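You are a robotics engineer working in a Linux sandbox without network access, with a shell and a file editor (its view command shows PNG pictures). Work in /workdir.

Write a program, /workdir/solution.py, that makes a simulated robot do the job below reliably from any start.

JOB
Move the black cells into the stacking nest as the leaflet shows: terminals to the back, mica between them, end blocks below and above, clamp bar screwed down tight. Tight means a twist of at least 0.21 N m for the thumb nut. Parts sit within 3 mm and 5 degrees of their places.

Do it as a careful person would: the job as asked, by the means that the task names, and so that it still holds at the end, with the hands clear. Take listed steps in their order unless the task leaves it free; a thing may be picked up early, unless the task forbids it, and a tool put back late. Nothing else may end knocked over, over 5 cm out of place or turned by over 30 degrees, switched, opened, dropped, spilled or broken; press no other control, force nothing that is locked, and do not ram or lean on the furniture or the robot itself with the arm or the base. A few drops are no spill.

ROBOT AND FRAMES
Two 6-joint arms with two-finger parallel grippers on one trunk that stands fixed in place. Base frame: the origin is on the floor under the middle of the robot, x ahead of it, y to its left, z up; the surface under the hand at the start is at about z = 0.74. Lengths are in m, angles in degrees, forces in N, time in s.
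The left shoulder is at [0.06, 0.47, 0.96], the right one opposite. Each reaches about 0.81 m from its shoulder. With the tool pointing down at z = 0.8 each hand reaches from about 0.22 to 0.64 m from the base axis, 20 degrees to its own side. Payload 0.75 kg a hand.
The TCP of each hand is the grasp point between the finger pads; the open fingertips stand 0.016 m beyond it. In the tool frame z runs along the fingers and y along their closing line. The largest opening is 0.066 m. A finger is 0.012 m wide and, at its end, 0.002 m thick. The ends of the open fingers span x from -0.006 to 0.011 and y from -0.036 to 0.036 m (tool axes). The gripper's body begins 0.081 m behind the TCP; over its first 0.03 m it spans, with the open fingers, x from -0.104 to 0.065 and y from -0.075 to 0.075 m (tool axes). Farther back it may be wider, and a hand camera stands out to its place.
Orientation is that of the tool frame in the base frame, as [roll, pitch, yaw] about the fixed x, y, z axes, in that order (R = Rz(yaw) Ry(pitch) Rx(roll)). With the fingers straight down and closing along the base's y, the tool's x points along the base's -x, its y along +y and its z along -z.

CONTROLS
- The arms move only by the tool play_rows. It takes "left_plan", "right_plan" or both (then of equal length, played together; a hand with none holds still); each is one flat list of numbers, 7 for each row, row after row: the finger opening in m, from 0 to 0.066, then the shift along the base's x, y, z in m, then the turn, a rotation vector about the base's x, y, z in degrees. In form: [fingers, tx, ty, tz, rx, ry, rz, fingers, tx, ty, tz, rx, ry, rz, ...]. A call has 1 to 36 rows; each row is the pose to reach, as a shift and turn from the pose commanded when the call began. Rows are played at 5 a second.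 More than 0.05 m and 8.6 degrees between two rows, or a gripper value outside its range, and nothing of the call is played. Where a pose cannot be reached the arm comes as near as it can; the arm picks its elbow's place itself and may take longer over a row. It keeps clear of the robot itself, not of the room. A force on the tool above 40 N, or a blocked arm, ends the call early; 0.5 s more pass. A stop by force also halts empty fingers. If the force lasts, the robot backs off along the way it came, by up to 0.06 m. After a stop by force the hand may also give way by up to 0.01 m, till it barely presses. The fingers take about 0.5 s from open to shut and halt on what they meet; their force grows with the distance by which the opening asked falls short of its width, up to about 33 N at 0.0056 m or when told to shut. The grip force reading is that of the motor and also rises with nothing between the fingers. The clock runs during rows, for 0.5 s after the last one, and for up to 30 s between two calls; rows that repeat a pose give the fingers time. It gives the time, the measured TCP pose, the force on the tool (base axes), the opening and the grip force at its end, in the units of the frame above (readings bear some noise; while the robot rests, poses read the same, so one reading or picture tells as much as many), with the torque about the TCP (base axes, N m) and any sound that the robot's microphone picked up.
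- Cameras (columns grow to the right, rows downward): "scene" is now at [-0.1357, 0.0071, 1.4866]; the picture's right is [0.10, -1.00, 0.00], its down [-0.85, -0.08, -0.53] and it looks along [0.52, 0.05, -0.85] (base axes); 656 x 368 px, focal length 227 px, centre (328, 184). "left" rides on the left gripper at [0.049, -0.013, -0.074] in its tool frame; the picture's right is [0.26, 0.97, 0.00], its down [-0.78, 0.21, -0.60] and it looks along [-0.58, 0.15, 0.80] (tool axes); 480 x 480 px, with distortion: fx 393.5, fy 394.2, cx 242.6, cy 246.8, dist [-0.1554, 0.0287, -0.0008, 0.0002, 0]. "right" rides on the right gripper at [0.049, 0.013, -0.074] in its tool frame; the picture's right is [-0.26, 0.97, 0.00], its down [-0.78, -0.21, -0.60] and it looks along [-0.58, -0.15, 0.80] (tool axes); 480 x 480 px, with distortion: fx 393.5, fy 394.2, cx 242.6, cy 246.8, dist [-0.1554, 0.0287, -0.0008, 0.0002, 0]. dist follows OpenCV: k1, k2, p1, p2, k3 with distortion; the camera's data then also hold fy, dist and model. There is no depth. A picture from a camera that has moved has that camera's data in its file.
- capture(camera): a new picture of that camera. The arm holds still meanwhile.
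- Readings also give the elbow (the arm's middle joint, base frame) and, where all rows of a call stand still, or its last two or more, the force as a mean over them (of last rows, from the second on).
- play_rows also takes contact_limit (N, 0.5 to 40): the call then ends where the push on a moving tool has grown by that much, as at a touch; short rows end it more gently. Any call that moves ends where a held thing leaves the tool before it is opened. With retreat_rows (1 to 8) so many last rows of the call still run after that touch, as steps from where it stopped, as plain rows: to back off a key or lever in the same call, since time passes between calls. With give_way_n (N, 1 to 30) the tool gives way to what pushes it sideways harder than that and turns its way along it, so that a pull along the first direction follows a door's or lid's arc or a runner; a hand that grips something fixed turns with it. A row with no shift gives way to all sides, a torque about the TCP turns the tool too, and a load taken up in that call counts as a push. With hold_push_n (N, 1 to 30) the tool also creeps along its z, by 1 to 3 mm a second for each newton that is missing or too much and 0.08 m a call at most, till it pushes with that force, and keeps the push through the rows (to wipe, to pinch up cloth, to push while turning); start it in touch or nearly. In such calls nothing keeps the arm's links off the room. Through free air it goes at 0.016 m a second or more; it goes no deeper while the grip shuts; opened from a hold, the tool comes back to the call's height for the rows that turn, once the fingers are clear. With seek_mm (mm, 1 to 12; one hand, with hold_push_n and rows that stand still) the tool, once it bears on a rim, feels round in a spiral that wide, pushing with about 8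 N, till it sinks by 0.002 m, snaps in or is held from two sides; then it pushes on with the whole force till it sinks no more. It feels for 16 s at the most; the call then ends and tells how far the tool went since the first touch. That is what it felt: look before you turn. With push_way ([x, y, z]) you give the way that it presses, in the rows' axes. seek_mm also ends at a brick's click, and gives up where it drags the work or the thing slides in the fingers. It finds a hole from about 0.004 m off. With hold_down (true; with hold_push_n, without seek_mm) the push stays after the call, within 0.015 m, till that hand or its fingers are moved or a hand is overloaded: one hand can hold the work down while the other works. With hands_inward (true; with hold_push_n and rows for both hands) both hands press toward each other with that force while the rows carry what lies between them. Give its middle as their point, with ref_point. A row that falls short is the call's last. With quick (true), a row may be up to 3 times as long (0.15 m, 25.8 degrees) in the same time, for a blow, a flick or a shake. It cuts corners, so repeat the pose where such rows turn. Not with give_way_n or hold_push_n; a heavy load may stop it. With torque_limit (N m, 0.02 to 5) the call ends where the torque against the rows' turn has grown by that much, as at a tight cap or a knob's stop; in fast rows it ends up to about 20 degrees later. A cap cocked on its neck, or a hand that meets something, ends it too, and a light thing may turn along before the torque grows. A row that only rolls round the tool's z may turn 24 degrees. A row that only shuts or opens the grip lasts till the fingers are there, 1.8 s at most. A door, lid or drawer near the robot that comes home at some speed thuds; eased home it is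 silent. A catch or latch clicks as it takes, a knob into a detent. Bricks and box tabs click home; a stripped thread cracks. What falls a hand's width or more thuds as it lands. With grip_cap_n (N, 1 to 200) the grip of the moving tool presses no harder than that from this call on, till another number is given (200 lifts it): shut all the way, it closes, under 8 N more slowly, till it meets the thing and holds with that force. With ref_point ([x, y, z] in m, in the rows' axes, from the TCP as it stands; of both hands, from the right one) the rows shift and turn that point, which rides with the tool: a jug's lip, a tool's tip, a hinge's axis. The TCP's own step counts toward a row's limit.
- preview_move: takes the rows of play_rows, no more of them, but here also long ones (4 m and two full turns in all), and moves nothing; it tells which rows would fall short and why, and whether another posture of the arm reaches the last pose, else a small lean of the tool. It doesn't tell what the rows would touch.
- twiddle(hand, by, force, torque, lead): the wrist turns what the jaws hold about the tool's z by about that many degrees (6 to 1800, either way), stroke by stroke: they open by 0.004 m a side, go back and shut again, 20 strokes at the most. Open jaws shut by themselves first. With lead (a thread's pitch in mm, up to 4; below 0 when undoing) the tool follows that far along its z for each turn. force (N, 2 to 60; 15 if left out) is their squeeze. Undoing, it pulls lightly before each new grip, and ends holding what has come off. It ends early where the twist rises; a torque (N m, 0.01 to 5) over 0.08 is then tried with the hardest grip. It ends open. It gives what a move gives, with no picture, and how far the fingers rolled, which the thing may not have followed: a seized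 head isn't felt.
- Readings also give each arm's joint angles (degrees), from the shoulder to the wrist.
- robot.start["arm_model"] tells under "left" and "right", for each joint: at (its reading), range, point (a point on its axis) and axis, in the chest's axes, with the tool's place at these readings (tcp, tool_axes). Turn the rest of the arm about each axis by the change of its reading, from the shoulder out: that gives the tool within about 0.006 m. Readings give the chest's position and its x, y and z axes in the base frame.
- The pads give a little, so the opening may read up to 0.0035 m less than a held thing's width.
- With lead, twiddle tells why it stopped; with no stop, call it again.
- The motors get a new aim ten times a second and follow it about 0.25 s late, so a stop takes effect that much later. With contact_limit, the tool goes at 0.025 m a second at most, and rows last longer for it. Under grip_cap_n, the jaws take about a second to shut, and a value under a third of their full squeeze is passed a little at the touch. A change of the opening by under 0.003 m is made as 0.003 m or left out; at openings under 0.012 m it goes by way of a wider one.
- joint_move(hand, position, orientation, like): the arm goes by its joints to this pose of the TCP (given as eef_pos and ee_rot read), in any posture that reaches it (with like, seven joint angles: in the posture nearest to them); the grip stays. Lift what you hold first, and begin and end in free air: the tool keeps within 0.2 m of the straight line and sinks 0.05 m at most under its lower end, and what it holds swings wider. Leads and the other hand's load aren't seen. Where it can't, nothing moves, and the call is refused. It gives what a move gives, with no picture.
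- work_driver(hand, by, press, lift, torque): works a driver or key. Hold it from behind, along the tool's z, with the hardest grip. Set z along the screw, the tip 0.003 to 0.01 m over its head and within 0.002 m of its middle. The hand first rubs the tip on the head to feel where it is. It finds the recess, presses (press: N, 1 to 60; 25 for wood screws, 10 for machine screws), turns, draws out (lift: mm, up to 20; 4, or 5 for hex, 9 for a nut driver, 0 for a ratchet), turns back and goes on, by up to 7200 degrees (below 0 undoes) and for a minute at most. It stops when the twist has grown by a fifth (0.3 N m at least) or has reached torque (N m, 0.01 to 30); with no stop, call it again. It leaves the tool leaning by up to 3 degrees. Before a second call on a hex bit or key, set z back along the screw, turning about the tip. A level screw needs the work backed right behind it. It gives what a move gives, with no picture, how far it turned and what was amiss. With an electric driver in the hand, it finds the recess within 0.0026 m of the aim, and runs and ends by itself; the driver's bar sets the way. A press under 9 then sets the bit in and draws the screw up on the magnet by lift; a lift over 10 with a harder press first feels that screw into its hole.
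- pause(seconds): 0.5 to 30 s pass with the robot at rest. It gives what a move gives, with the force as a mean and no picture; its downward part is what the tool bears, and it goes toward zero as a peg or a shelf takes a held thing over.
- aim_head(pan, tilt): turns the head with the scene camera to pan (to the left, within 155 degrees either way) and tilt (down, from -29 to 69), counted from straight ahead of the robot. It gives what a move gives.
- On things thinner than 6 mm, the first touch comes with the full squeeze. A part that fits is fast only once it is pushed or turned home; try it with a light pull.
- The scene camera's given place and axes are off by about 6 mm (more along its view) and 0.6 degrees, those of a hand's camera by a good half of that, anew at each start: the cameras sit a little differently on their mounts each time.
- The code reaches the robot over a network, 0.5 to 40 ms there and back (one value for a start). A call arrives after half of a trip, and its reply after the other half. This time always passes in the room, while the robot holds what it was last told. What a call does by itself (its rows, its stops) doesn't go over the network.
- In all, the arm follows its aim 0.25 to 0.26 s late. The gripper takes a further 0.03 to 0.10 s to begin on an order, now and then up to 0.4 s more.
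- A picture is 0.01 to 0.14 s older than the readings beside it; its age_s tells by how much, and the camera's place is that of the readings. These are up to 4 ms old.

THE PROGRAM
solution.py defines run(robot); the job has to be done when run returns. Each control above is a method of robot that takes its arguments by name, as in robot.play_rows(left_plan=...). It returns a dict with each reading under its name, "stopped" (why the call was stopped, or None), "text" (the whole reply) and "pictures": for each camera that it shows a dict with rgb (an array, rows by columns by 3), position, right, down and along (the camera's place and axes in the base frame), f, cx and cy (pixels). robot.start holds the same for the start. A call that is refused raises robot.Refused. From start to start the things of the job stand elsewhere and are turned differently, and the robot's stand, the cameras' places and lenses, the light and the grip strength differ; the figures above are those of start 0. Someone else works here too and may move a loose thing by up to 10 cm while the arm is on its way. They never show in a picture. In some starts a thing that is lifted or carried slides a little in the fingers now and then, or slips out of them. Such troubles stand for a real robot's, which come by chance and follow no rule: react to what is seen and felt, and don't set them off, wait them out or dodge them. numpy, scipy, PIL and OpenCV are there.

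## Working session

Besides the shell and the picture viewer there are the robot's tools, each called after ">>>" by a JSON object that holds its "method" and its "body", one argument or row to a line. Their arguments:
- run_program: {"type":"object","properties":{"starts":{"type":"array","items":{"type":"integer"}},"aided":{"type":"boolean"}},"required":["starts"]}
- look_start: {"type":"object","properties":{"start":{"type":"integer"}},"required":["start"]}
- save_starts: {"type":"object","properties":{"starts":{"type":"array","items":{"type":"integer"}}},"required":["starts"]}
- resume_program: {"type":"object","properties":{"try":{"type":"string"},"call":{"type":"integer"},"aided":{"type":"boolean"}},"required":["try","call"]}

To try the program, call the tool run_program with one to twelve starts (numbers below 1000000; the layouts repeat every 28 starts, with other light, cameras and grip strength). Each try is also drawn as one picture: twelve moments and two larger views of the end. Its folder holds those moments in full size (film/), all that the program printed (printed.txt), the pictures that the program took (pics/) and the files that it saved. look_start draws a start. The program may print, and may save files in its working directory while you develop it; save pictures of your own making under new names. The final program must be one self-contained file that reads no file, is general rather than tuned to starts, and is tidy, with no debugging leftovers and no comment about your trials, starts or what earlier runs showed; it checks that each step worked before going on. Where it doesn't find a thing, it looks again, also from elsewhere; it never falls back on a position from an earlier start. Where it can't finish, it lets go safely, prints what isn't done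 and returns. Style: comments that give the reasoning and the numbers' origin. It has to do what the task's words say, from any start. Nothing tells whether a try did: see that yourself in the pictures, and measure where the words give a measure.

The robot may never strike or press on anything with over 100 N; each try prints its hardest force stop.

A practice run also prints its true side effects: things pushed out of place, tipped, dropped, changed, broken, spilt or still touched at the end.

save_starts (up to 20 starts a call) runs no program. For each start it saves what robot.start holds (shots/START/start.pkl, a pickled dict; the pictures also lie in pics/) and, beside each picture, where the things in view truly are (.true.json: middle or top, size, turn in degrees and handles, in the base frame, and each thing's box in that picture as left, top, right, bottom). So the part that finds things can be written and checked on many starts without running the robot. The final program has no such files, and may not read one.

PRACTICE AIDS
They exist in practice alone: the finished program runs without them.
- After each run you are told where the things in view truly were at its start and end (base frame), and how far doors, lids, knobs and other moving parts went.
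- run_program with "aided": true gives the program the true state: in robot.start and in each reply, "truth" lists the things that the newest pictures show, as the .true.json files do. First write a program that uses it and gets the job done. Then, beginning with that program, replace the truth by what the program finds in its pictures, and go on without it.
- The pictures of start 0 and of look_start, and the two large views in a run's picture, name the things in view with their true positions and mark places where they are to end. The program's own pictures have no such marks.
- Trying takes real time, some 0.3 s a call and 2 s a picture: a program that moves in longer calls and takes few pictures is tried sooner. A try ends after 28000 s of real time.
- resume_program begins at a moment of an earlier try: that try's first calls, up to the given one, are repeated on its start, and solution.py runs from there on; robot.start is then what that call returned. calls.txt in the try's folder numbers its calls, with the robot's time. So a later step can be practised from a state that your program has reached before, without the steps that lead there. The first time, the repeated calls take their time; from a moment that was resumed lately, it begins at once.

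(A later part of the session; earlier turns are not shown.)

```bash
cd /workdir; cat src/c_shapes.py src/d_reach.py src/e_arm.py
```

```text
# ---------------------------------------------------------------------------
# Shapes, in mm, as measured in close pictures. The bench frame has its origin
# on the bench under the nest's middle, x to the back and y to the left. A part
# has its origin in its middle, x across it (a cell's terminals at +x), y along.
# ---------------------------------------------------------------------------
BENCH_Z = 0.74
NEST_FLOOR = 22 * MM
GUIDE_TOP = 151 * MM
STUD_Y, STUD_TOP = 97 * MM, 171 * MM
RAILS = (-160, -260, -335, -435)
POCKETS = [(x, y) for y in (207, 380) for x in (-97, -7, 83)]
SIZE = {kind: np.array(size) * MM for kind, size in {
    "block": (52, 148, 12), "cell": (52, 148, 14), "mica": (52, 148, 3), "bar": (24, 220, 12),
    "nut": (30, 30, 18)}.items()}
STACK = ["block"] + ["cell", "mica"] * 5 + ["cell", "block"]


def fixture_solids():
    """Nest, feed plate with its pockets, and rails."""
    solids = [box((-69, 69), (-121, 123), (0, 8.6), "grey"), box((-152, 129), (123, 462), (0, 8.6), "grey"),
              box((-55, 55), (-117, 117), (8.6, 22.2), "metal")]
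    for sx, sy in itertools.product((-1, 1), repeat=2):
        # A corner guide: two liners that leave 54 x 150 mm and flare at the top, a post and its gusset.
        side = [(x, y, z) for y in (63.4, 79.5) for x, z in ((27, 22), (32.2, 22), (32.2, 150.7), (30, 150.7), (27, 144))]
        end = [(x, y, z) for x in (16.4, 26.5) for y, z in ((74.7, 22), (79.8, 22), (79.8, 150.7), (77.6, 150.7), (74.7, 144))]
        post = list(itertools.product((32.2, 38.3), (63.5, 79.2), (22, 147.2)))
        gusset = [(x, y, z) for y in (69, 74) for x, z in ((38.3, 22), (53.8, 22), (38.3, 85))]
        solids += [Solid(np.array(points) * (sx, sy, 1) * MM, stuff)
                   for points, stuff in ((side, "black"), (end, "black"), (post, "orange"), (gusset, "orange"))]
    for y in (-96.9, 96.9):
        solids += [cylinder(0, y, 8.5, (22, 144.3), "metal"), cylinder(0, y, 3.7, (144.3, 171), "metal")]
    for (x, y), s in itertools.product(POCKETS, (-1, 1)):
        solids += [box((x - 21.8, x + 21.2), (y + s * 52.8, y + s * 79.5), (8.6, 16), "orange"),
                   box((x - 21.8, x + 21.2), (y + s * 75.9, y + s * 79.5), (16, 20), "orange")]
    return solids + [box((-169.5, 144.5), (y - 4.5, y + 4.5), (0, 10), "metal") for y in RAILS]


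FIXTURE = fixture_solids()
BENCH = [box((-220, 280), (-520, 520), (-30, 0), "green", False)]
SOLIDS = {
    "cell": [box((-26, 26), (-74, 74), (-7, 7), "black"), box((-18.4, 8.3), (-35.3, 35.3), (6, 7.1), "white"),
             box((17, 27), (30, 54), (-7, 7.1), "red"), box((17, 27), (-54, -30), (-7, 7.1), "white"),
             box((-26.2, -25), (-72, 72), (-5.5, 5.5), "grey")],
    "mica": [box((-26, 26), (-74, 74), (-1.5, 1.5), "tan")],
    "block": [box((-26, 26), (-74, 74), (-6, 6), "metal")],
    "bar": [box((-12, 12), (-110, 110), (-6, 6), "orange")]
           + [cylinder(0, y, 4.6, (5, 6.05), "black", sides=12) for y in (-96.9, 96.9)],
    "nut": [cylinder(0, 0, 15, (-4.5, 9), "black"), cylinder(0, 0, 8.5, (-9, -4.5), "black")],
}


def finger_solids(opening):
    """The fingers in the tool's frame. They taper to their ends; farther up they only hide the view."""
    end = [(x, y, 15.7) for x in (-1, 9) for y in (0, 1.5)]
    middle = [(-14.9, 3.6, -25), (-14.9, 19, -25), (17, 5, -25), (17, 19.6, -25)]
    root = [(x, y, -42) for x in (-21.5, 21.5) for y in (5, 26)] + [(x, y, -72) for x in (-19, 19) for y in (7, 26)]
    return [Solid((np.array(points) * MM + (0, opening / 2, 0)) * (1, s, 1), "finger", outline)
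            for s in (-1, 1) for points, outline in ((end + middle, True), (middle + root, False))]


# ---------------------------------------------------------------------------
# Reach and room. An arm's six angles are: swing of the shoulder, slope of the
# upper arm from the vertical, bend of the elbow, and the wrist's roll, pitch and
# roll. Lengths and ranges are those of robot.start["arm_model"].
# ---------------------------------------------------------------------------
UPPER_ARM, FOREARM, HAND = 0.3059, 0.3, 0.1997
LOWEST = np.array([-150, -60, 11, -172, 15, -172])      # the controller straightens the elbow to 10 degrees only
HIGHEST = np.array([150, 81.2, 150, 172, 123, 172])
SPARE = np.array([5, 1, 4, 5, 5, 5])                    # what a plan leaves of each range for corrections


def turns(axis, degrees):
    """Rotation matrices about one axis for an array of angles."""
    return Rotation.from_rotvec(np.radians(np.reshape(degrees, (-1, 1))) * np.eye(3)["xyz".index(axis)]).as_matrix()


def poses(p, R):
    T = np.tile(np.eye(4), (len(R), 1, 1))
    T[:, :3, :3], T[:, :3, 3] = R, p
    return T


def forward(shoulder, q):
    """For rows of angles: poses of the tool, of the link before its roll, and of the forearm at the wrist."""
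    q = np.atleast_2d(q)
    swing = turns("z", q[:, 0])
    fore = swing @ turns("y", q[:, 1] + q[:, 2])
    wrist = shoulder + UPPER_ARM * (swing @ turns("y", q[:, 1]))[:, :, 2] + FOREARM * fore[:, :, 2]
    fore = fore @ turns("z", q[:, 3])
    link = fore @ turns("y", q[:, 4])
    tcp = wrist + HAND * link[:, :, 2]
    return poses(tcp, link @ turns("z", q[:, 5])), poses(tcp, link), poses(wrist, fore)


def backward(shoulder, T, straightest=0.0):
    """Rows of angles for tool poses, elbow up. Where the elbow would be straighter than asked, the tool falls short."""
    T = np.reshape(T, (-1, 4, 4))
    w = T[:, :3, 3] - HAND * T[:, :3, 2] - shoulder
    bend = np.arccos(np.clip(((w ** 2).sum(1) - UPPER_ARM ** 2 - FOREARM ** 2) / (2 * UPPER_ARM * FOREARM), -1, 1))
    bend = np.maximum(bend, np.radians(straightest))
    slope = (np.arctan2(np.hypot(w[:, 0], w[:, 1]), w[:, 2])
             - np.arctan2(FOREARM * np.sin(bend), UPPER_ARM + FOREARM * np.cos(bend)))
    q = np.degrees([np.arctan2(w[:, 1], w[:, 0]), slope, bend])
    M = (turns("z", q[0]) @ turns("y", q[1] + q[2])).transpose(0, 2, 1) @ T[:, :3, :3]
    wrist = [np.arctan2(M[:, 1, 2], M[:, 0, 2]), np.arccos(np.clip(M[:, 2, 2], -1, 1)), np.arctan2(M[:, 2, 1], -M[:, 2, 0])]
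    return np.vstack([q, np.degrees(wrist)]).T


class Boxes:
    """Boxes for the check of room: their poses and half sizes."""

    def __init__(self, T=(), half=()):
        self.T, self.half = np.reshape(T, (-1, 4, 4)), np.reshape(half, (-1, 3))

    @classmethod
    def of(cls, *ranges):
        """From ranges of x, y and z in mm."""
        ranges = np.array(ranges, float) * MM
        return cls([pose(r.mean(1)) for r in ranges], abs(ranges[:, :, 1] - ranges[:, :, 0]) / 2)

    def at(self, T):
        return Boxes(T @ self.T, self.half)

    def __add__(self, other):
        return Boxes(np.concatenate([self.T, other.T]), np.concatenate([self.half, other.half]))

    def widened(self, margin):
        return Boxes(self.T, self.half + (margin, margin, 0))

    def top(self, points):
        """The height of the highest box over or under each point."""
        top = np.full(points.shape[:-1], -1.0)
        for T, half in zip(self.T, self.half):
            local, up = (points - T[:3, 3]) @ T[:3, :3], T[2, :3] + 1e-9
            ends = (np.sign(up) * half - local) / up, (-np.sign(up) * half - local) / up
            leave, enter = ends[0].min(-1), ends[1].max(-1)
            top = np.where(enter < leave, np.maximum(top, points[..., 2] + leave), top)
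        return top


def gaps(T, moving, fixed, far=0.03):
    """The least distance, up to far, between boxes carried to each pose T and fixed ones; below 0 they overlap."""
    A = (np.reshape(T, (-1, 1, 4, 4)) @ moving.T)
    least = np.full(len(A), far)
    if not len(fixed.T):
        return least
    span_a = (abs(A[..., :3, :3]) @ moving.half[:, :, None])[..., 0]
    span_b = (abs(fixed.T[:, :3, :3]) @ fixed.half[:, :, None])[..., 0]
    near = np.ones(A.shape[:2] + (len(fixed.T),), bool)
    for k in range(3):
        near &= abs(A[:, :, None, k, 3] - fixed.T[:, k, 3]) < span_a[:, :, None, k] + span_b[:, k] + far
    n, i, j = np.nonzero(near)
    # Two boxes are apart along one of 15 axes: their own, and those across an edge of each.
    back = A[n, i, :3, :3].transpose(0, 2, 1)
    R, t = back @ fixed.T[j, :3, :3], back @ (fixed.T[j, :3, 3:] - A[n, i, :3, 3:])
    theirs = R.transpose(0, 2, 1)
    across = np.cross(np.eye(3)[:, None], theirs[:, None]).reshape(-1, 9, 3)
    axes = np.concatenate([np.broadcast_to(np.eye(3), R.shape), theirs, across], 1)
    apart = (abs(axes @ t) - abs(axes) @ moving.half[i, :, None] - abs(axes @ R) @ fixed.half[j, :, None])[..., 0]
    length = np.linalg.norm(axes, axis=2)
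    np.minimum.at(least, n, np.where(length > 1e-3, apart / (length + 1e-9), -1).max(1, initial=-1))
    return least


def finger_boxes(opening):
    """The fingers in the tool's frame, without their last 6 mm: those are meant to come close to things."""
    half = opening / 2 / MM
    steps = (((-4, 11), (1, 6), (0, 10)), ((-9, 14), (2, 12), (-12, 0)), ((-16, 18), (3, 20), (-27, -12)),
             ((-25, 25), (5, 26), (-50, -27)), ((-19, 19), (5, 26), (-72, -50)))
    return Boxes.of(*((x, (s * (half + y[0]), s * (half + y[1])), z) for x, y, z in steps for s in (-1, 1)))


def body_boxes(side):
    """The rest of the hand in its tool frame, as the other hand's camera measured it."""
    body = Boxes.of(((-19, 19), (-75, 75), (-97, -72)), ((-37, 14), (-15, 15), (-135, -72)),
                    ((19, 50), (-side * 20, -side * 6), (-90, -78)))
    housing = Boxes.of(((-24, 45), (-23, 23), (-13, 13))).at(shift(-85 * MM, 0, -113 * MM) @ turn("y", 25))
    camera = Boxes.of(((-8, 8), (-side * 26, -side * 3), (-8, 8))).at(shift(54 * MM, 0, -80 * MM) @ turn("y", -36))
    return body + housing + camera


def fixture_boxes():
    """The bench and what stands fixed on it."""
    ranges = [((-600, 600), (-900, 900), (-50, 0)), ((-69, 69), (-121, 123), (0, 9)),
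              ((-152, 129), (123, 462), (0, 9)), ((-55, 55), (-117, 117), (0, 22))]
    for sx, sy in itertools.product((-1, 1), repeat=2):
        ranges += [((sx * 27, sx * 38.5), (sy * 63.4, sy * 80), (22, 151)), ((sx * 16.4, sx * 27), (sy * 74.7, sy * 80), (22, 151)),
                   ((sx * 38, sx * 52), (sy * 69, sy * 74), (22, 70))]
    for y in (-97, 97):
        ranges += [((-8, 8), (y - 8.5, y + 8.5), (22, 145)), ((-4, 4), (y - 4, y + 4), (145, 171))]
    ranges += [((-119, 105), (y + s * inner, y + s * 80), (0, top))
               for y in (207, 380) for s in (-1, 1) for inner, top in ((53, 16), (76, 20))]
    ranges += [((-170, 145), (y - 4.5, y + 4.5), (0, 10)) for y in RAILS]
    return Boxes.of(*ranges)


FIXTURE_BOXES = fixture_boxes()
LINK_BOXES = Boxes.of(((-34, 13), (-15, 15), (-168, -132)), ((-34, 2), (-25, 25), (-168, -132)),
                      ((-20, 13), (-25, 25), (-215, -168)))
FOREARM_BOXES = Boxes.of(((-19, 19), (-24, 24), (-300, 15)))
TIP = np.array([4, 0, 15.7]) * MM       # between the fingers' ends, in the tool's frame


# ---------------------------------------------------------------------------
# An arm: where it truly is, and how to bring it somewhere in spite of friction.
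# ---------------------------------------------------------------------------
class Trouble(Exception):
    """A step didn't work out."""


class Arm:
    # The true angles (degrees) and the shoulder's place (m) differ from the readings by a part
    # that lasts through a start and one that changes with posture and load: their spreads.
    LASTING = np.r_[1.0, 1.5, 2.0, 3.0, 3.0, 4.0, 12 * MM, 12 * MM, 8 * MM]
    CHANGING = np.r_[0.15, 0.3, 0.4, 0.7, 0.7, 0.7, np.full(3, 1 * MM)]
    STILL = np.array([0.04, 0.12, 0.2, 0.15, 0.2, 0.15])    # a joint this near to its goal is left alone

    def __init__(self, robot, name):
        self.robot, self.name = robot, name
        self.side = 1 if name == "left" else -1
        self.shoulder = np.array([0.06, 0.47 * self.side, 0.96])
        self.error = np.zeros(18)
        self.doubt = np.diag(np.r_[self.LASTING, self.CHANGING] ** 2)
        # Friction and weight keep each joint off its aim: by lag[0] when it has
        # turned backward, by lag[1] when forward. Each free move corrects these.
        self.lag = np.array([[0.15, 2.0, 0.8, 0.2, 0.3, 0.3], [-0.15, 0.7, -0.1, -0.3, -0.2, -0.3]])
        self.note(robot.start)
        self.aim, self.aim_known = self.q.copy(), False
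        self.q_looked = self.q
        self.asked = self.opening
        self.told_mount = inv(self.read) @ Picture(robot.start["pictures"][name]).T
        self.mount = self.told_mount
        self.held, self.parked = None, False

    def note(self, reply):
        self.reply = reply
        self.read = pose(reply[self.name + "_eef_pos"],
                         Rotation.from_euler("xyz", reply[self.name + "_ee_rot"], degrees=True).as_matrix())
        self.q = backward(self.shoulder, self.read)[0]
        self.opening = reply[self.name + "_opening"]

    def links(self, q, error=None):
        error = self.error[:9] + self.error[9:] if error is None else error
        return forward(self.shoulder + error[6:], q + error[:6])

    @property
    def tool(self):
        """The tool's true pose, as well as it is known."""
        return self.links(self.q)[0][0]

    def angles(self, T, straightest=0.0):
        """The readings at which the tool truly is at these poses."""
        error = self.error[:9] + self.error[9:]
        return backward(self.shoulder + error[6:], T, straightest) - error[:6]

    def expect(self):
        """The covariance of the tool's true pose before a new picture, and its slopes by the errors."""
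        kept = 0.985 * np.exp(-np.linalg.norm(self.q - self.q_looked) / 100)
        keep = np.r_[np.ones(9), np.full(9, kept)]
        self.error, self.q_looked = self.error * keep, self.q
        self.doubt = self.doubt * np.outer(keep, keep) + np.diag(np.r_[np.zeros(9), (1 - kept ** 2) * self.CHANGING ** 2])
        error, here = self.error[:9] + self.error[9:], self.tool
        slopes = np.array([between(here, self.links(self.q, error + 1e-3 * d)[0][0]) / 1e-3 for d in np.eye(9)]).T
        slopes = np.c_[slopes, slopes]
        return slopes @ self.doubt @ slopes.T, slopes

    def learn(self, view, slopes):
        """Correct the errors by the tool's pose as a picture gave it (a Kalman step)."""
        gain = self.doubt @ slopes.T @ np.linalg.inv(view.doubt)
        for _ in range(2):
            self.error = self.error + gain @ between(self.tool, view.tool)
        self.doubt = self.doubt - gain @ (view.doubt - view.doubt_left) @ gain.T

    def lengths(self, path, mm, degrees):
        """How many rows of that length the steps between rows of angles take."""
        tools = forward(self.shoulder, path)[0]
        steps = np.array([between(a, b) for a, b in zip(tools, tools[1:])]) / spread(mm, degrees)
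        return np.linalg.norm(steps.reshape(-1, 2, 3), axis=2).max(1)

    def play(self, aims, opening, **options):
        """Play rows of aimed angles, split where they are near the robot's limits. Returns why it stopped, or None."""
        path = np.vstack([self.aim, aims])
        aims = np.vstack([np.linspace(a, b, int(length) + 2)[1:] for a, b, length in zip(path, aims, self.lengths(path, 45, 8))])
        for some in np.array_split(aims, (len(aims) - 1) // 36 + 1):
            start = forward(self.shoulder, self.aim)[0][0]
            rows = [np.r_[np.clip(opening, 0, 0.066), between(start, T) / spread(1000, 1)] for T in forward(self.shoulder, some)[0]]
            self.note(self.robot.play_rows(**{self.name + "_plan": np.ravel(rows).tolist()}, **options))
            self.aim, self.asked, self.parked = some[-1], opening, False
            if self.reply["stopped"]:
                return self.reply["stopped"]
        return None

    def follow(self, path, opening=None, pace=1.0, free=True, **options):
        """Go through these rows of angles, easing in and out. free: nothing is expected to hold the tool back."""
        path = np.vstack([self.q, np.clip(path, LOWEST, HIGHEST)])
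        done = np.r_[0, np.cumsum(self.lengths(path, 25 * pace, 7 * pace) + 1e-6)]
        count = int(np.ceil(done[-1] + min(2, done[-1])))
        speed = np.minimum(np.minimum(np.arange(count) + 1, count - np.arange(count)), 3)
        goals = np.array([np.interp(np.cumsum(speed) / speed.sum() * done[-1], done, joint) for joint in path.T]).T
        aims, aim, at, way = [], self.aim, self.q, np.full(6, -1)
        for goal in goals:
            moves = (abs(goal - at) > self.STILL) | ((way >= 0) & ((goal > at) == way))
            way = np.where(moves, goal > at, way)
            aim, at = np.where(moves, goal - self.lag[way, np.arange(6)], aim), np.where(moves, goal, at)
            aims.append(aim)
        aims = np.maximum(aims + aims[-1:], LOWEST - 1)
        stopped = self.play(aims, self.asked if opening is None else opening, **options)
        moved = np.flatnonzero(way >= 0)
        if stopped:
            self.aim, self.aim_known = self.q - np.where(way >= 0, self.lag[way, np.arange(6)], self.lag.mean(0)), False
        elif free:
            self.lag[way[moved], moved] += 0.7 * np.clip((self.q - self.aim)[moved] - self.lag[way[moved], moved], -1, 1)
        LOG.append(dict(arm=self.name, goal=goals[-1], aim=self.aim, q=self.q, way=way, start=path[0], free=free, stopped=stopped, t=self.reply['t'], held=self.held and self.held.kind, force=self.reply[self.name+'_contact_force']))  # DEV
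        return stopped

    def line(self, goal, start=None, straightest=0.0):
        """Rows of angles along the straight way to a true pose."""
        start = self.tool if start is None else start
        step = between(start, goal)
        count = int(np.abs(step / spread(8, 3)).max()) + 1
        return self.angles([nudged(start, step * (i + 1) / count) for i in range(count)], straightest)

    def move(self, goal, **options):
        return self.follow(self.line(goal), **options)

    def settle(self, goal, within, tries=4, **options):
        """Move until the tool is within these bounds of a true pose. Returns whether it is."""
        for _ in range(tries):
            if (abs(between(self.tool, goal)) < within).all():
                return True
            if self.move(goal, **options):
                return False
        return (abs(between(self.tool, goal)) < within).all()

    def fingers(self, opening, rows=2, **options):
        return self.play(np.array([self.aim] * rows), opening, **options)

    def fix_aim(self):
        """After a stop the robot doesn't tell its aim; a move by joints to the spot sets it anew."""
        if not self.aim_known:
            T = forward(self.shoulder, self.aim)[0][0]
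            self.note(self.robot.joint_move(hand=self.name, position=T[:3, 3].tolist(), like=self.reply[self.name + "_joint angles"],
                                            orientation=Rotation.from_matrix(T[:3, :3]).as_euler("xyz", degrees=True).tolist()))
            self.aim_known = True
```

```bash
cd /workdir; cat src/f_bench.py src/g_find.py
```

```text
# ---------------------------------------------------------------------------
# The bench with what is known to lie on it.
# ---------------------------------------------------------------------------
ROUGHLY = spread([6, 6, 1.5], [2, 2, 5])                # how well a part's pose is known from afar


class Part:
    def __init__(self, kind, T, sd):
        self.kind, self.size = kind, SIZE[kind]
        self.T, self.sd = T, sd         # in the base frame; while it is held, in the tool's
        self.placed = self.tight = False
        self.taken_at = None            # the tool's pose when it gripped the part
        self.seen, self.share = 0, 0.0  # how it showed in the last picture, see Thing

    @property
    def boxes(self):
        return Boxes(np.eye(4), self.size / 2)


class Bench:
    def __init__(self, robot):
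        self.robot = robot
        self.arms = [Arm(robot, "left"), Arm(robot, "right")]
        self.T, self.parts, self.backdrop = None, [], Boxes()

    def lying(self):
        return [part for part in self.parts if all(part is not arm.held for arm in self.arms)]

    def loose(self, kind=None):
        return [part for part in self.parts if not part.placed and kind in (None, part.kind)]

    def obstacles(self, *without, fixed=True):
        return sum((part.boxes.at(part.T) for part in self.lying() if part not in without),
                   (FIXTURE_BOXES + self.backdrop).at(self.T) if fixed and self.T is not None else Boxes())

    def resting(self, part, T):
        """The pose in which the part would lie at T's place and heading: its middle as low as what is under it allows."""
        T = upright(T)
        grid = np.array([(x, y, 0) for x in np.linspace(-0.5, 0.5, 14) for y in np.linspace(-0.47, 0.47, 25)]) * part.size
        if part.kind == "nut":          # it stands on its boss
            T[2, 3] = np.median(self.obstacles(part).top(apply(T, grid / 2))) + part.size[2] / 2
            return T
        under = self.obstacles(part).top(apply(T, grid))
        # The underside is the plane over all these points that is lowest in the middle.
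        z, a, b = linprog([1, 0, 0], -np.c_[np.ones(len(grid)), grid[:, :2]], -under, bounds=(None, None)).x
        T[2, 3] = z + part.size[2] / 2 * np.sqrt(1 + a * a + b * b)
        return T @ turn("y", -np.degrees(np.arctan(a))) @ turn("x", np.degrees(np.arctan(b)))

    def room(self, arm, q, obstacles, opening, far=0.03):
        """The least distance of the arm from the obstacles, for rows of angles."""
        tool, link, forearm = arm.links(q)
        return np.min([gaps(tool, finger_boxes(opening), obstacles, far) + 3 * MM,      # their boxes are ample
                       gaps(tool, body_boxes(arm.side), obstacles, far), gaps(link, LINK_BOXES, obstacles, far),
                       gaps(forearm, FOREARM_BOXES, obstacles, far)], 0)

    def ways_to_lie(self, part, T):
        """The poses in which the part may rest about there: near an edge it may have tipped or not."""
        ways = []
        for x, y in ((0, 0), (7, 0), (-7, 0), (0, 7), (0, -7)):
            way = self.resting(part, shift(x * MM, y * MM) @ T)
            way[:2, 3] = T[:2, 3]
            if all(abs(between(way, other) / spread(3, 3)).max() > 1 for other in ways):
                ways.append(way)
        return ways + [way @ turn("z", 180) for way in ways if part.kind == "cell"]

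    def match(self, view, n, guesses, reach, spares=()):
        """Fit the view's thing n from each guess of a pose and spread, and keep the best; spares serve where none fits well."""
        best = first = view.things[n]
        for k, (T, sd) in enumerate([*guesses, *spares]):
            if k >= len(guesses) and best.share > 0.72:
                break
            view.things[n] = thing = Thing(first.solids, T, sd, first.rides)
            view.search(reach, (-6, -3, 0, 3, 6), thing)
            view.fit(thing)
            if k == 0 or thing.merit > best.merit + 3 + 0.05 * best.seen:   # the earlier guess is the likelier
                best = thing
        view.things[n] = best

    def guesses(self, arm, part, unsure):
        """Likely poses of a part with their spreads, and less likely ones."""
        loosely = spread(5, 6)
        if part is not arm.held:
            likely = [(T, ROUGHLY) for T in self.ways_to_lie(part, part.T)] if unsure else [(part.T, part.sd)]
            return likely, [(part.T, spread(8, 10))]
        # The pads turn a part square and push it to the middle. It slips most easily by turning about the closing line.
        across = part.T[:3, 0] * np.sign(part.T[1, 0])
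        square = about(TIP, pose(R=Rotation.align_vectors([(0, 1, 0)], [across])[0].as_matrix())) @ part.T
        square[1, 3] = 0
        likely = [(square, part.sd), (part.T, part.sd)] if unsure else [(part.T, part.sd)]
        slipped = [about(TIP, turn("y", angle)) @ square for angle in (0, 8, -8, 18, -18, 30, -30, 45, -45, 65, -65)]
        slipped[3:3] = [square @ shift(y=y * MM) for y in (12, -12)]
        return likely, [(T, loosely) for T in slipped]

    def look(self, arm, focus=None, unsure=False, calibrate=False):
        """Take a picture with the arm's camera and correct the poses of the tool and of the parts in view.

        The part in focus is searched for more widely; unsure: it may also lie in another way than was thought."""
        debug_before(self, arm, focus, unsure, calibrate)  # DEV
        picture = Picture(self.robot.capture(camera=arm.name)["pictures"][arm.name])
        arm.read = picture.T @ inv(arm.told_mount)
        arm.q = backward(arm.shoulder, arm.read)[0]
        doubt, slopes = arm.expect()
        parts = self.lying() + [arm.held] * (arm.held is not None)
        fingers = Thing(finger_solids(arm.opening), np.eye(4), spread(3, 0.2) if calibrate else None, True)
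        view = View(picture, [Thing(SOLIDS[part.kind], part.T, part.sd, part is arm.held) for part in parts]
                    + [fingers, Thing(BENCH + FIXTURE, self.T)], arm.tool, arm.mount, doubt)
        if np.degrees(np.sqrt(doubt.diagonal()[3:].max())) > 1.5:
            view.search(70, (-8, -4, 0, 4, 8), width=5)
        view.search(21, (-2, 0, 2))
        if calibrate:
            view.search(33, thing=fingers)
        if focus:
            likely, spares = self.guesses(arm, focus, unsure)
            self.match(view, parts.index(focus), likely, 45 if unsure else 24, spares)
        view.fit()
        if calibrate:                   # the fingers are where the tool is: what differs is the camera's place
            view.mount, view.tool, fingers.T = inv(fingers.T) @ arm.mount, view.tool @ fingers.T, np.eye(4)
            arm.mount = view.mount
        arm.learn(view, slopes)
        for part, thing in zip(parts, view.things):
            part.seen, part.share = thing.seen, thing.share
            near = np.linalg.norm(view.relative(thing)[:3, 3]) < 0.42      # from farther off a fit is no better than ROUGHLY
            if thing.share > (0.45 if part is focus else 0.6) and (near or part is focus):
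                part.T, part.sd = thing.T, np.maximum(thing.sd_left, spread(1, 0.7))
        debug_view(self, arm, view, focus and view.things[parts.index(focus)])  # DEV
        return view

    def travel(self, arm, goal, opening=None):
        """Go to a true pose: straight up as far as needed, across by the joints, straight down."""
        obstacles, start = self.obstacles(), arm.tool
        wide = max(arm.opening, opening or 0)

        def room(q):
            held = gaps(arm.links(q)[0], arm.held.boxes.at(arm.held.T), obstacles) if arm.held else 1.0
            return np.minimum(self.room(arm, q, obstacles, wide), held)

        ends = room(np.vstack([arm.q, arm.angles(goal)]))
        for height in min(start[2, 3], goal[2, 3]) + np.arange(0, 0.36, 0.02):
            a, b = (raised(T, max(0, height - T[2, 3])) for T in (start, goal))
            up = arm.line(a, start, 14)
            down = np.vstack([arm.line(b, goal, 14)[::-1], arm.angles(goal)])
            count = int(abs(down[0] - up[-1]).max() / 1.5) + 2
            across = np.linspace(up[-1], down[0], count)
            # Near its ends the way may be as tight as the ends are; farther off it needs 20 mm.
            tcp = arm.links(across)[0][:, :3, 3]
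            need = np.minimum(20 * MM, np.minimum(ends[0] + 0.5 * np.linalg.norm(tcp - start[:3, 3], axis=1),
                                                  ends[1] + 0.5 * np.linalg.norm(tcp - goal[:3, 3], axis=1)))
            if ((room(across) >= need - MM).all() and room(up).min() >= min(ends[0], 4 * MM) - 2 * MM
                    and room(down).min() >= min(ends[1], 4 * MM) - 2 * MM):
                stopped = arm.follow(np.vstack([up, across, down]), opening)
                if stopped:
                    raise Trouble(f"the {arm.name} arm was stopped on its way: {stopped}")
                return
        raise Trouble(f"no free way for the {arm.name} arm")

    def park(self, arm):
        """Fold the arm at its own side, out of the other's way and of the head camera's view."""
        if not arm.parked:
            self.travel(arm, arm.links(np.array([5 * arm.side, -5, 105, 0, 80, 0]))[0][0])
            arm.fix_aim()
            arm.parked = True

    def go_and_see(self, arm, point, focus=None, calibrate=False):
        """Look at a point, clear of the fingers, from as upright a pose as the arm reaches. Returns the view, or None."""
        away = np.degrees(np.arctan2(*(point - arm.shoulder)[1::-1]))
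        for lean, distance in itertools.product(range(-10, 56, 5), (0.32, 0.38)):
            R = (turn("z", away) @ turn("y", 180 - lean))[:3, :3]
            T = pose(point - R @ (arm.mount[:3, 3] + distance * np.array([-0.38, 0, 0.92])), R)
            q = arm.angles(T)
            if ((q > LOWEST + 20) & (q < HIGHEST - 10)).all() and self.room(arm, q, self.obstacles(), 0.066)[0] > 25 * MM:
                self.use(arm)
                self.travel(arm, T, 0.066)
                return self.look(arm, focus, focus is not None, calibrate)
        return None

    def use(self, arm):
        """Make way for this arm."""
        for other in self.arms:
            if other is not arm:
                self.park(other)


# ---------------------------------------------------------------------------
# Finding the fixture and the parts.
# ---------------------------------------------------------------------------
WANTED = {"cell": 6, "mica": 5, "block": 2, "bar": 1, "nut": 2}
MADE_OF = {"cell": ("black", "red"), "mica": ("tan",), "block": ("metal", "grey", "white"), "bar": ("orange",),
           "nut": ("black",)}
MAP_STEP = 3 * MM
MAP = np.stack(np.meshgrid(np.arange(-0.25, 0.36, MAP_STEP), np.arange(-0.6, 0.6, MAP_STEP), indexing="ij"), -1)
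HEAD_DOUBT = np.diag(spread(6, 0.6) ** 2)               # how far off the head camera's given pose is


def find_fixture(picture):
    """The bench frame, from the head camera's picture; None if the fixture doesn't show."""
    best = (-np.inf, None)
    for x, y in itertools.product(np.arange(0.36, 0.62, 0.05), np.arange(-0.25, 0.26, 0.05)):
        fixture = Thing(BENCH + FIXTURE, shift(x, y, BENCH_Z), spread([50, 50, 0.1], [0.01, 0.01, 10]))
        view = View(picture, [fixture], picture.T, np.eye(4), HEAD_DOUBT / 100)
        best = max(best, (view.search(40, range(-9, 10, 3), fixture, width=6), view), key=lambda pair: pair[0])
    view = best[1].fit().fit()
    return view.things[0].T if view.things[0].share > 0.35 else None


def from_above(bench, view, height):
    """Maps of the bench at a height: the stuff that is seen, the stuff that is foreseen, and what is in sight."""
    picture = view.picture
    X = apply(inv(view.tool @ view.mount) @ bench.T, np.dstack([MAP, np.full(MAP.shape[:2], height)]))
    uv = picture.pixel(X)
    in_sight = picture.inside(uv) & (X[..., 2] > 0)
    seen, foreseen = np.zeros((2,) + in_sight.shape, int)
    seen[in_sight] = picture.stuffs()[tuple(np.round(uv[in_sight]).astype(int).T[::-1])]
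    depth, foreseen[in_sight], _ = view.cast(uv[in_sight])
    in_sight[in_sight] = depth > X[in_sight, 2] - 25 * MM
    return seen, foreseen, in_sight


def find_backdrop(bench, view):
    """Boxes for what stands behind the fixture, such as the leaflet: it begins where the green bench ends for long."""
    seen, _, in_sight = from_above(bench, view, 0.0)
    covered = cv2.blur(np.where(in_sight, seen != STUFF["green"], 0.5).astype(np.float32), (9, 1))
    boxes, depth = Boxes(), round(0.09 / MAP_STEP)      # deeper than any part that lies there
    first = np.searchsorted(MAP[:, 0, 0], 0.14)
    for j in range(0, MAP.shape[1], 10):
        feet = [i for i in range(first, len(MAP) - depth) if covered[i, j] > 0.8 and covered[i:i + depth, j].mean() > 0.9]
        if feet:                        # the leaflet leans back by some 30 degrees; 20 are reckoned with
            boxes += Boxes.of(((0, 60), (-20, 20), (0, 320))).at(shift(*MAP[feet[0], j]) @ turn("y", 20))
    return boxes


def likely_places(kind, maps):
    """Where the maps show a patch of the kind's size and colour that nothing known accounts for: x, y and heading."""
    def mean(image, patch):
        return cv2.filter2D(image.astype(np.float32), -1, patch / patch.sum(), borderType=cv2.BORDER_CONSTANT)

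    seen, foreseen, in_sight = maps
    own = [STUFF[name] for name in MADE_OF[kind]]
    evidence = np.where(np.isin(seen, own), 1.0 - np.isin(foreseen, own), -1.0) * in_sight
    count = int(np.hypot(*SIZE[kind][:2]) / 2 / MAP_STEP) + 7
    offsets = np.stack(np.meshgrid(*[np.arange(-count, count + 1) * MAP_STEP] * 2, indexing="ij"), -1)
    yaws, scores = range(0, 180, 180 if kind == "nut" else 5), []
    for yaw in yaws:
        local = abs(offsets @ turn("z", yaw)[:2, :2])
        beyond = np.hypot(*local.T) - SIZE[kind][0] / 2 if kind == "nut" else (local - SIZE[kind][:2] / 2).max(-1)
        inside, ring = beyond < -MM, (beyond > 9 * MM) & (beyond < 18 * MM)
        label = 1.0
        if kind == "cell":              # two black ends with the bright label between them
            inside &= local[..., 1] > 42 * MM
            label = mean(seen == STUFF["metal"], (local < (12 * MM, 28 * MM)).all(-1))
        scores.append(mean(evidence, inside) - 1.5 * mean(evidence > 0, ring) + label - 1)
    score, yaw = np.max(scores, 0), np.array(yaws)[np.argmax(scores, 0)]
    for _ in range(WANTED[kind] + 4):
        best = np.unravel_index(score.argmax(), score.shape)
        if score[best] < (-0.15 if kind == "cell" else 0.2):   # cells lie close together, which lowers their scores
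            return
        say('  candidate', kind, MAP[best] * 1000, yaw[best], round(float(score[best]), 2))  # DEV
        yield (*MAP[best], yaw[best])
        local = abs((MAP - MAP[best]) @ turn("z", yaw[best])[:2, :2])
        score[(local < 0.8 * SIZE[kind][:2]).all(-1)] = -1


def missing(bench):
    return [kind for kind, count in WANTED.items() if sum(part.kind == kind for part in bench.parts) < count]


def terminals_first(view, T):
    """A cell's pose, turned round if its red terminal shows at the other side."""
    ways = [T, T @ turn("z", 180)]
    tab = np.array([(x, y, 7) for x in (19, 22, 25) for y in (34, 42, 50)]) * MM
    uv = np.array([view.picture.pixel(apply(inv(view.tool @ view.mount) @ way, tab)) for way in ways])
    redness = pick(view.picture.colour, uv)[..., 1].mean(1)
    return ways[int(redness[1] > redness[0] + 0.15)]


def discover(bench, view, level):
    """Add the missing parts that the view shows lying about that high over the bench."""
    for kind in missing(bench):
        eye, top = (view.tool @ view.mount)[:3, 3], level + SIZE[kind][2]
        for x, y, yaw in likely_places(kind, from_above(bench, view, top)):
            if x < -0.22:               # the bench's dark front edge
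                continue
            part, T = Part(kind, None, ROUGHLY), bench.T @ shift(x, y, top) @ turn("z", yaw)
            sight = T[:3, 3] - eye
            for _ in range(2):          # along the line of sight to the height at which it rests
                part.T = bench.resting(part, T)
                T[:3, 3] += sight * np.clip(part.T[2, 3] + part.size[2] / 2 - T[2, 3], -0.012, 0.012) / sight[2]
            if abs(part.T[2, 3] + part.size[2] / 2 - T[2, 3]) > 12 * MM:
                continue
            view.things.insert(0, Thing(SOLIDS[kind], part.T))
            bench.match(view, 0, [(T, ROUGHLY) for T in bench.ways_to_lie(part, part.T)], 20)
            thing = view.things[0]
            say('    fit', thing.matched, thing.seen, rel(bench, thing.T))  # DEV
            if thing.share > 0.45 and gaps(thing.T, part.boxes, bench.obstacles())[0] > -6 * MM:
                part.T = thing.T = thing.expected = terminals_first(view, thing.T) if kind == "cell" else thing.T
                bench.parts.append(part)
                if kind not in missing(bench):
                    break
            else:
                view.things.pop(0)


def head_view(bench, picture):
    """Forget the loose parts, and find anew those that the head camera's picture shows on the bench."""
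    view = View(picture, [], picture.T, np.eye(4), HEAD_DOUBT)
    for n in range(2):                  # parts hide edges of the fixture, so the first fit, without them, is a little off
        bench.parts = [part for part in bench.parts if part.placed]
        view.things = [Thing(SOLIDS[part.kind], part.T) for part in bench.parts] + [Thing(BENCH + FIXTURE, bench.T)]
        if n == 0:
            view.search(16)
            view.fit()
        bench.backdrop = find_backdrop(bench, view)
        discover(bench, view, 8 * MM)
        if n == 0:
            view.fit()
    return view


def find_bench(bench):
    """Find the fixture with the head camera, and measure each hand's camera and each arm's errors against it."""
    for arm in bench.arms:
        bench.park(arm)
    for pan, tilt in ((0, 50), (15, 62), (-15, 40)):
        bench.robot.aim_head(pan=pan, tilt=tilt)
        picture = Picture(bench.robot.capture(camera="scene")["pictures"]["scene"])
        T = find_fixture(picture)
        if T is not None:
            break
    else:
        raise Trouble("the stacking nest isn't to be seen")
    bench.T = T
    view = head_view(bench, picture)
    bench.T = upright(picture.T @ inv(view.tool) @ T)
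    bench.T[2, 3] = BENCH_Z
    for part in bench.parts:
        part.T = bench.T @ inv(T) @ part.T
    debug_view(bench, None, view, None)  # DEV
    for arm in bench.arms[::-1]:
        bench.go_and_see(arm, apply(bench.T, (-0.05, 0.18 * arm.side, 0)), calibrate=True)


def look_closely(bench, part):
    """Look at a part with the nearer hand's camera, else with the other's. Returns whether it is there."""
    point = part.T[:3, 3]
    arms = sorted(bench.arms, key=lambda arm: np.linalg.norm(point - arm.shoulder))
    return any(bench.go_and_see(arm, point, part) and part.share > 0.45 for arm in arms)


def confirm(bench):
    """Look closely at each part that has only been seen from afar, and forget those that aren't there."""
    for part in sorted(bench.loose(), key=lambda part: -part.T[1, 3]):
        if np.array_equal(part.sd, ROUGHLY) and not look_closely(bench, part):
            say('not confirmed', part.kind, rel(bench, part.T))  # DEV
            bench.parts.remove(part)


def find_parts(bench, anew):
    """Find the parts that are missing, or all loose ones anew: what the head camera doesn't show, with the hands' cameras."""
    # A part that has slipped may also lie in the nest or across the guides.
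    levels = [8 * MM, max([part.T[2, 3] + part.size[2] / 2 - BENCH_Z for part in bench.parts if part.placed] + [NEST_FLOOR]),
              GUIDE_TOP]
    if anew:
        for arm in bench.arms:
            bench.park(arm)
        view = head_view(bench, Picture(bench.robot.capture(camera="scene")["pictures"]["scene"]))
        for level in levels[1:]:
            discover(bench, view, level)
        debug_view(bench, None, view, None)  # DEV
    confirm(bench)
    left, right = bench.arms
    for arm, x, y in ((left, 110, 0), (left, 100, 300), (left, -120, 300), (left, -120, 50),
                      (right, 110, -50), (right, 100, -300), (right, -120, -300), (right, -120, 0)):
        view = missing(bench) and bench.go_and_see(arm, apply(bench.T, (x * MM, y * MM, 0)))
        for level in levels if view else ():
            discover(bench, view, level)
        confirm(bench)
    if missing(bench):
        raise Trouble("not found: " + ", ".join(missing(bench)))
```

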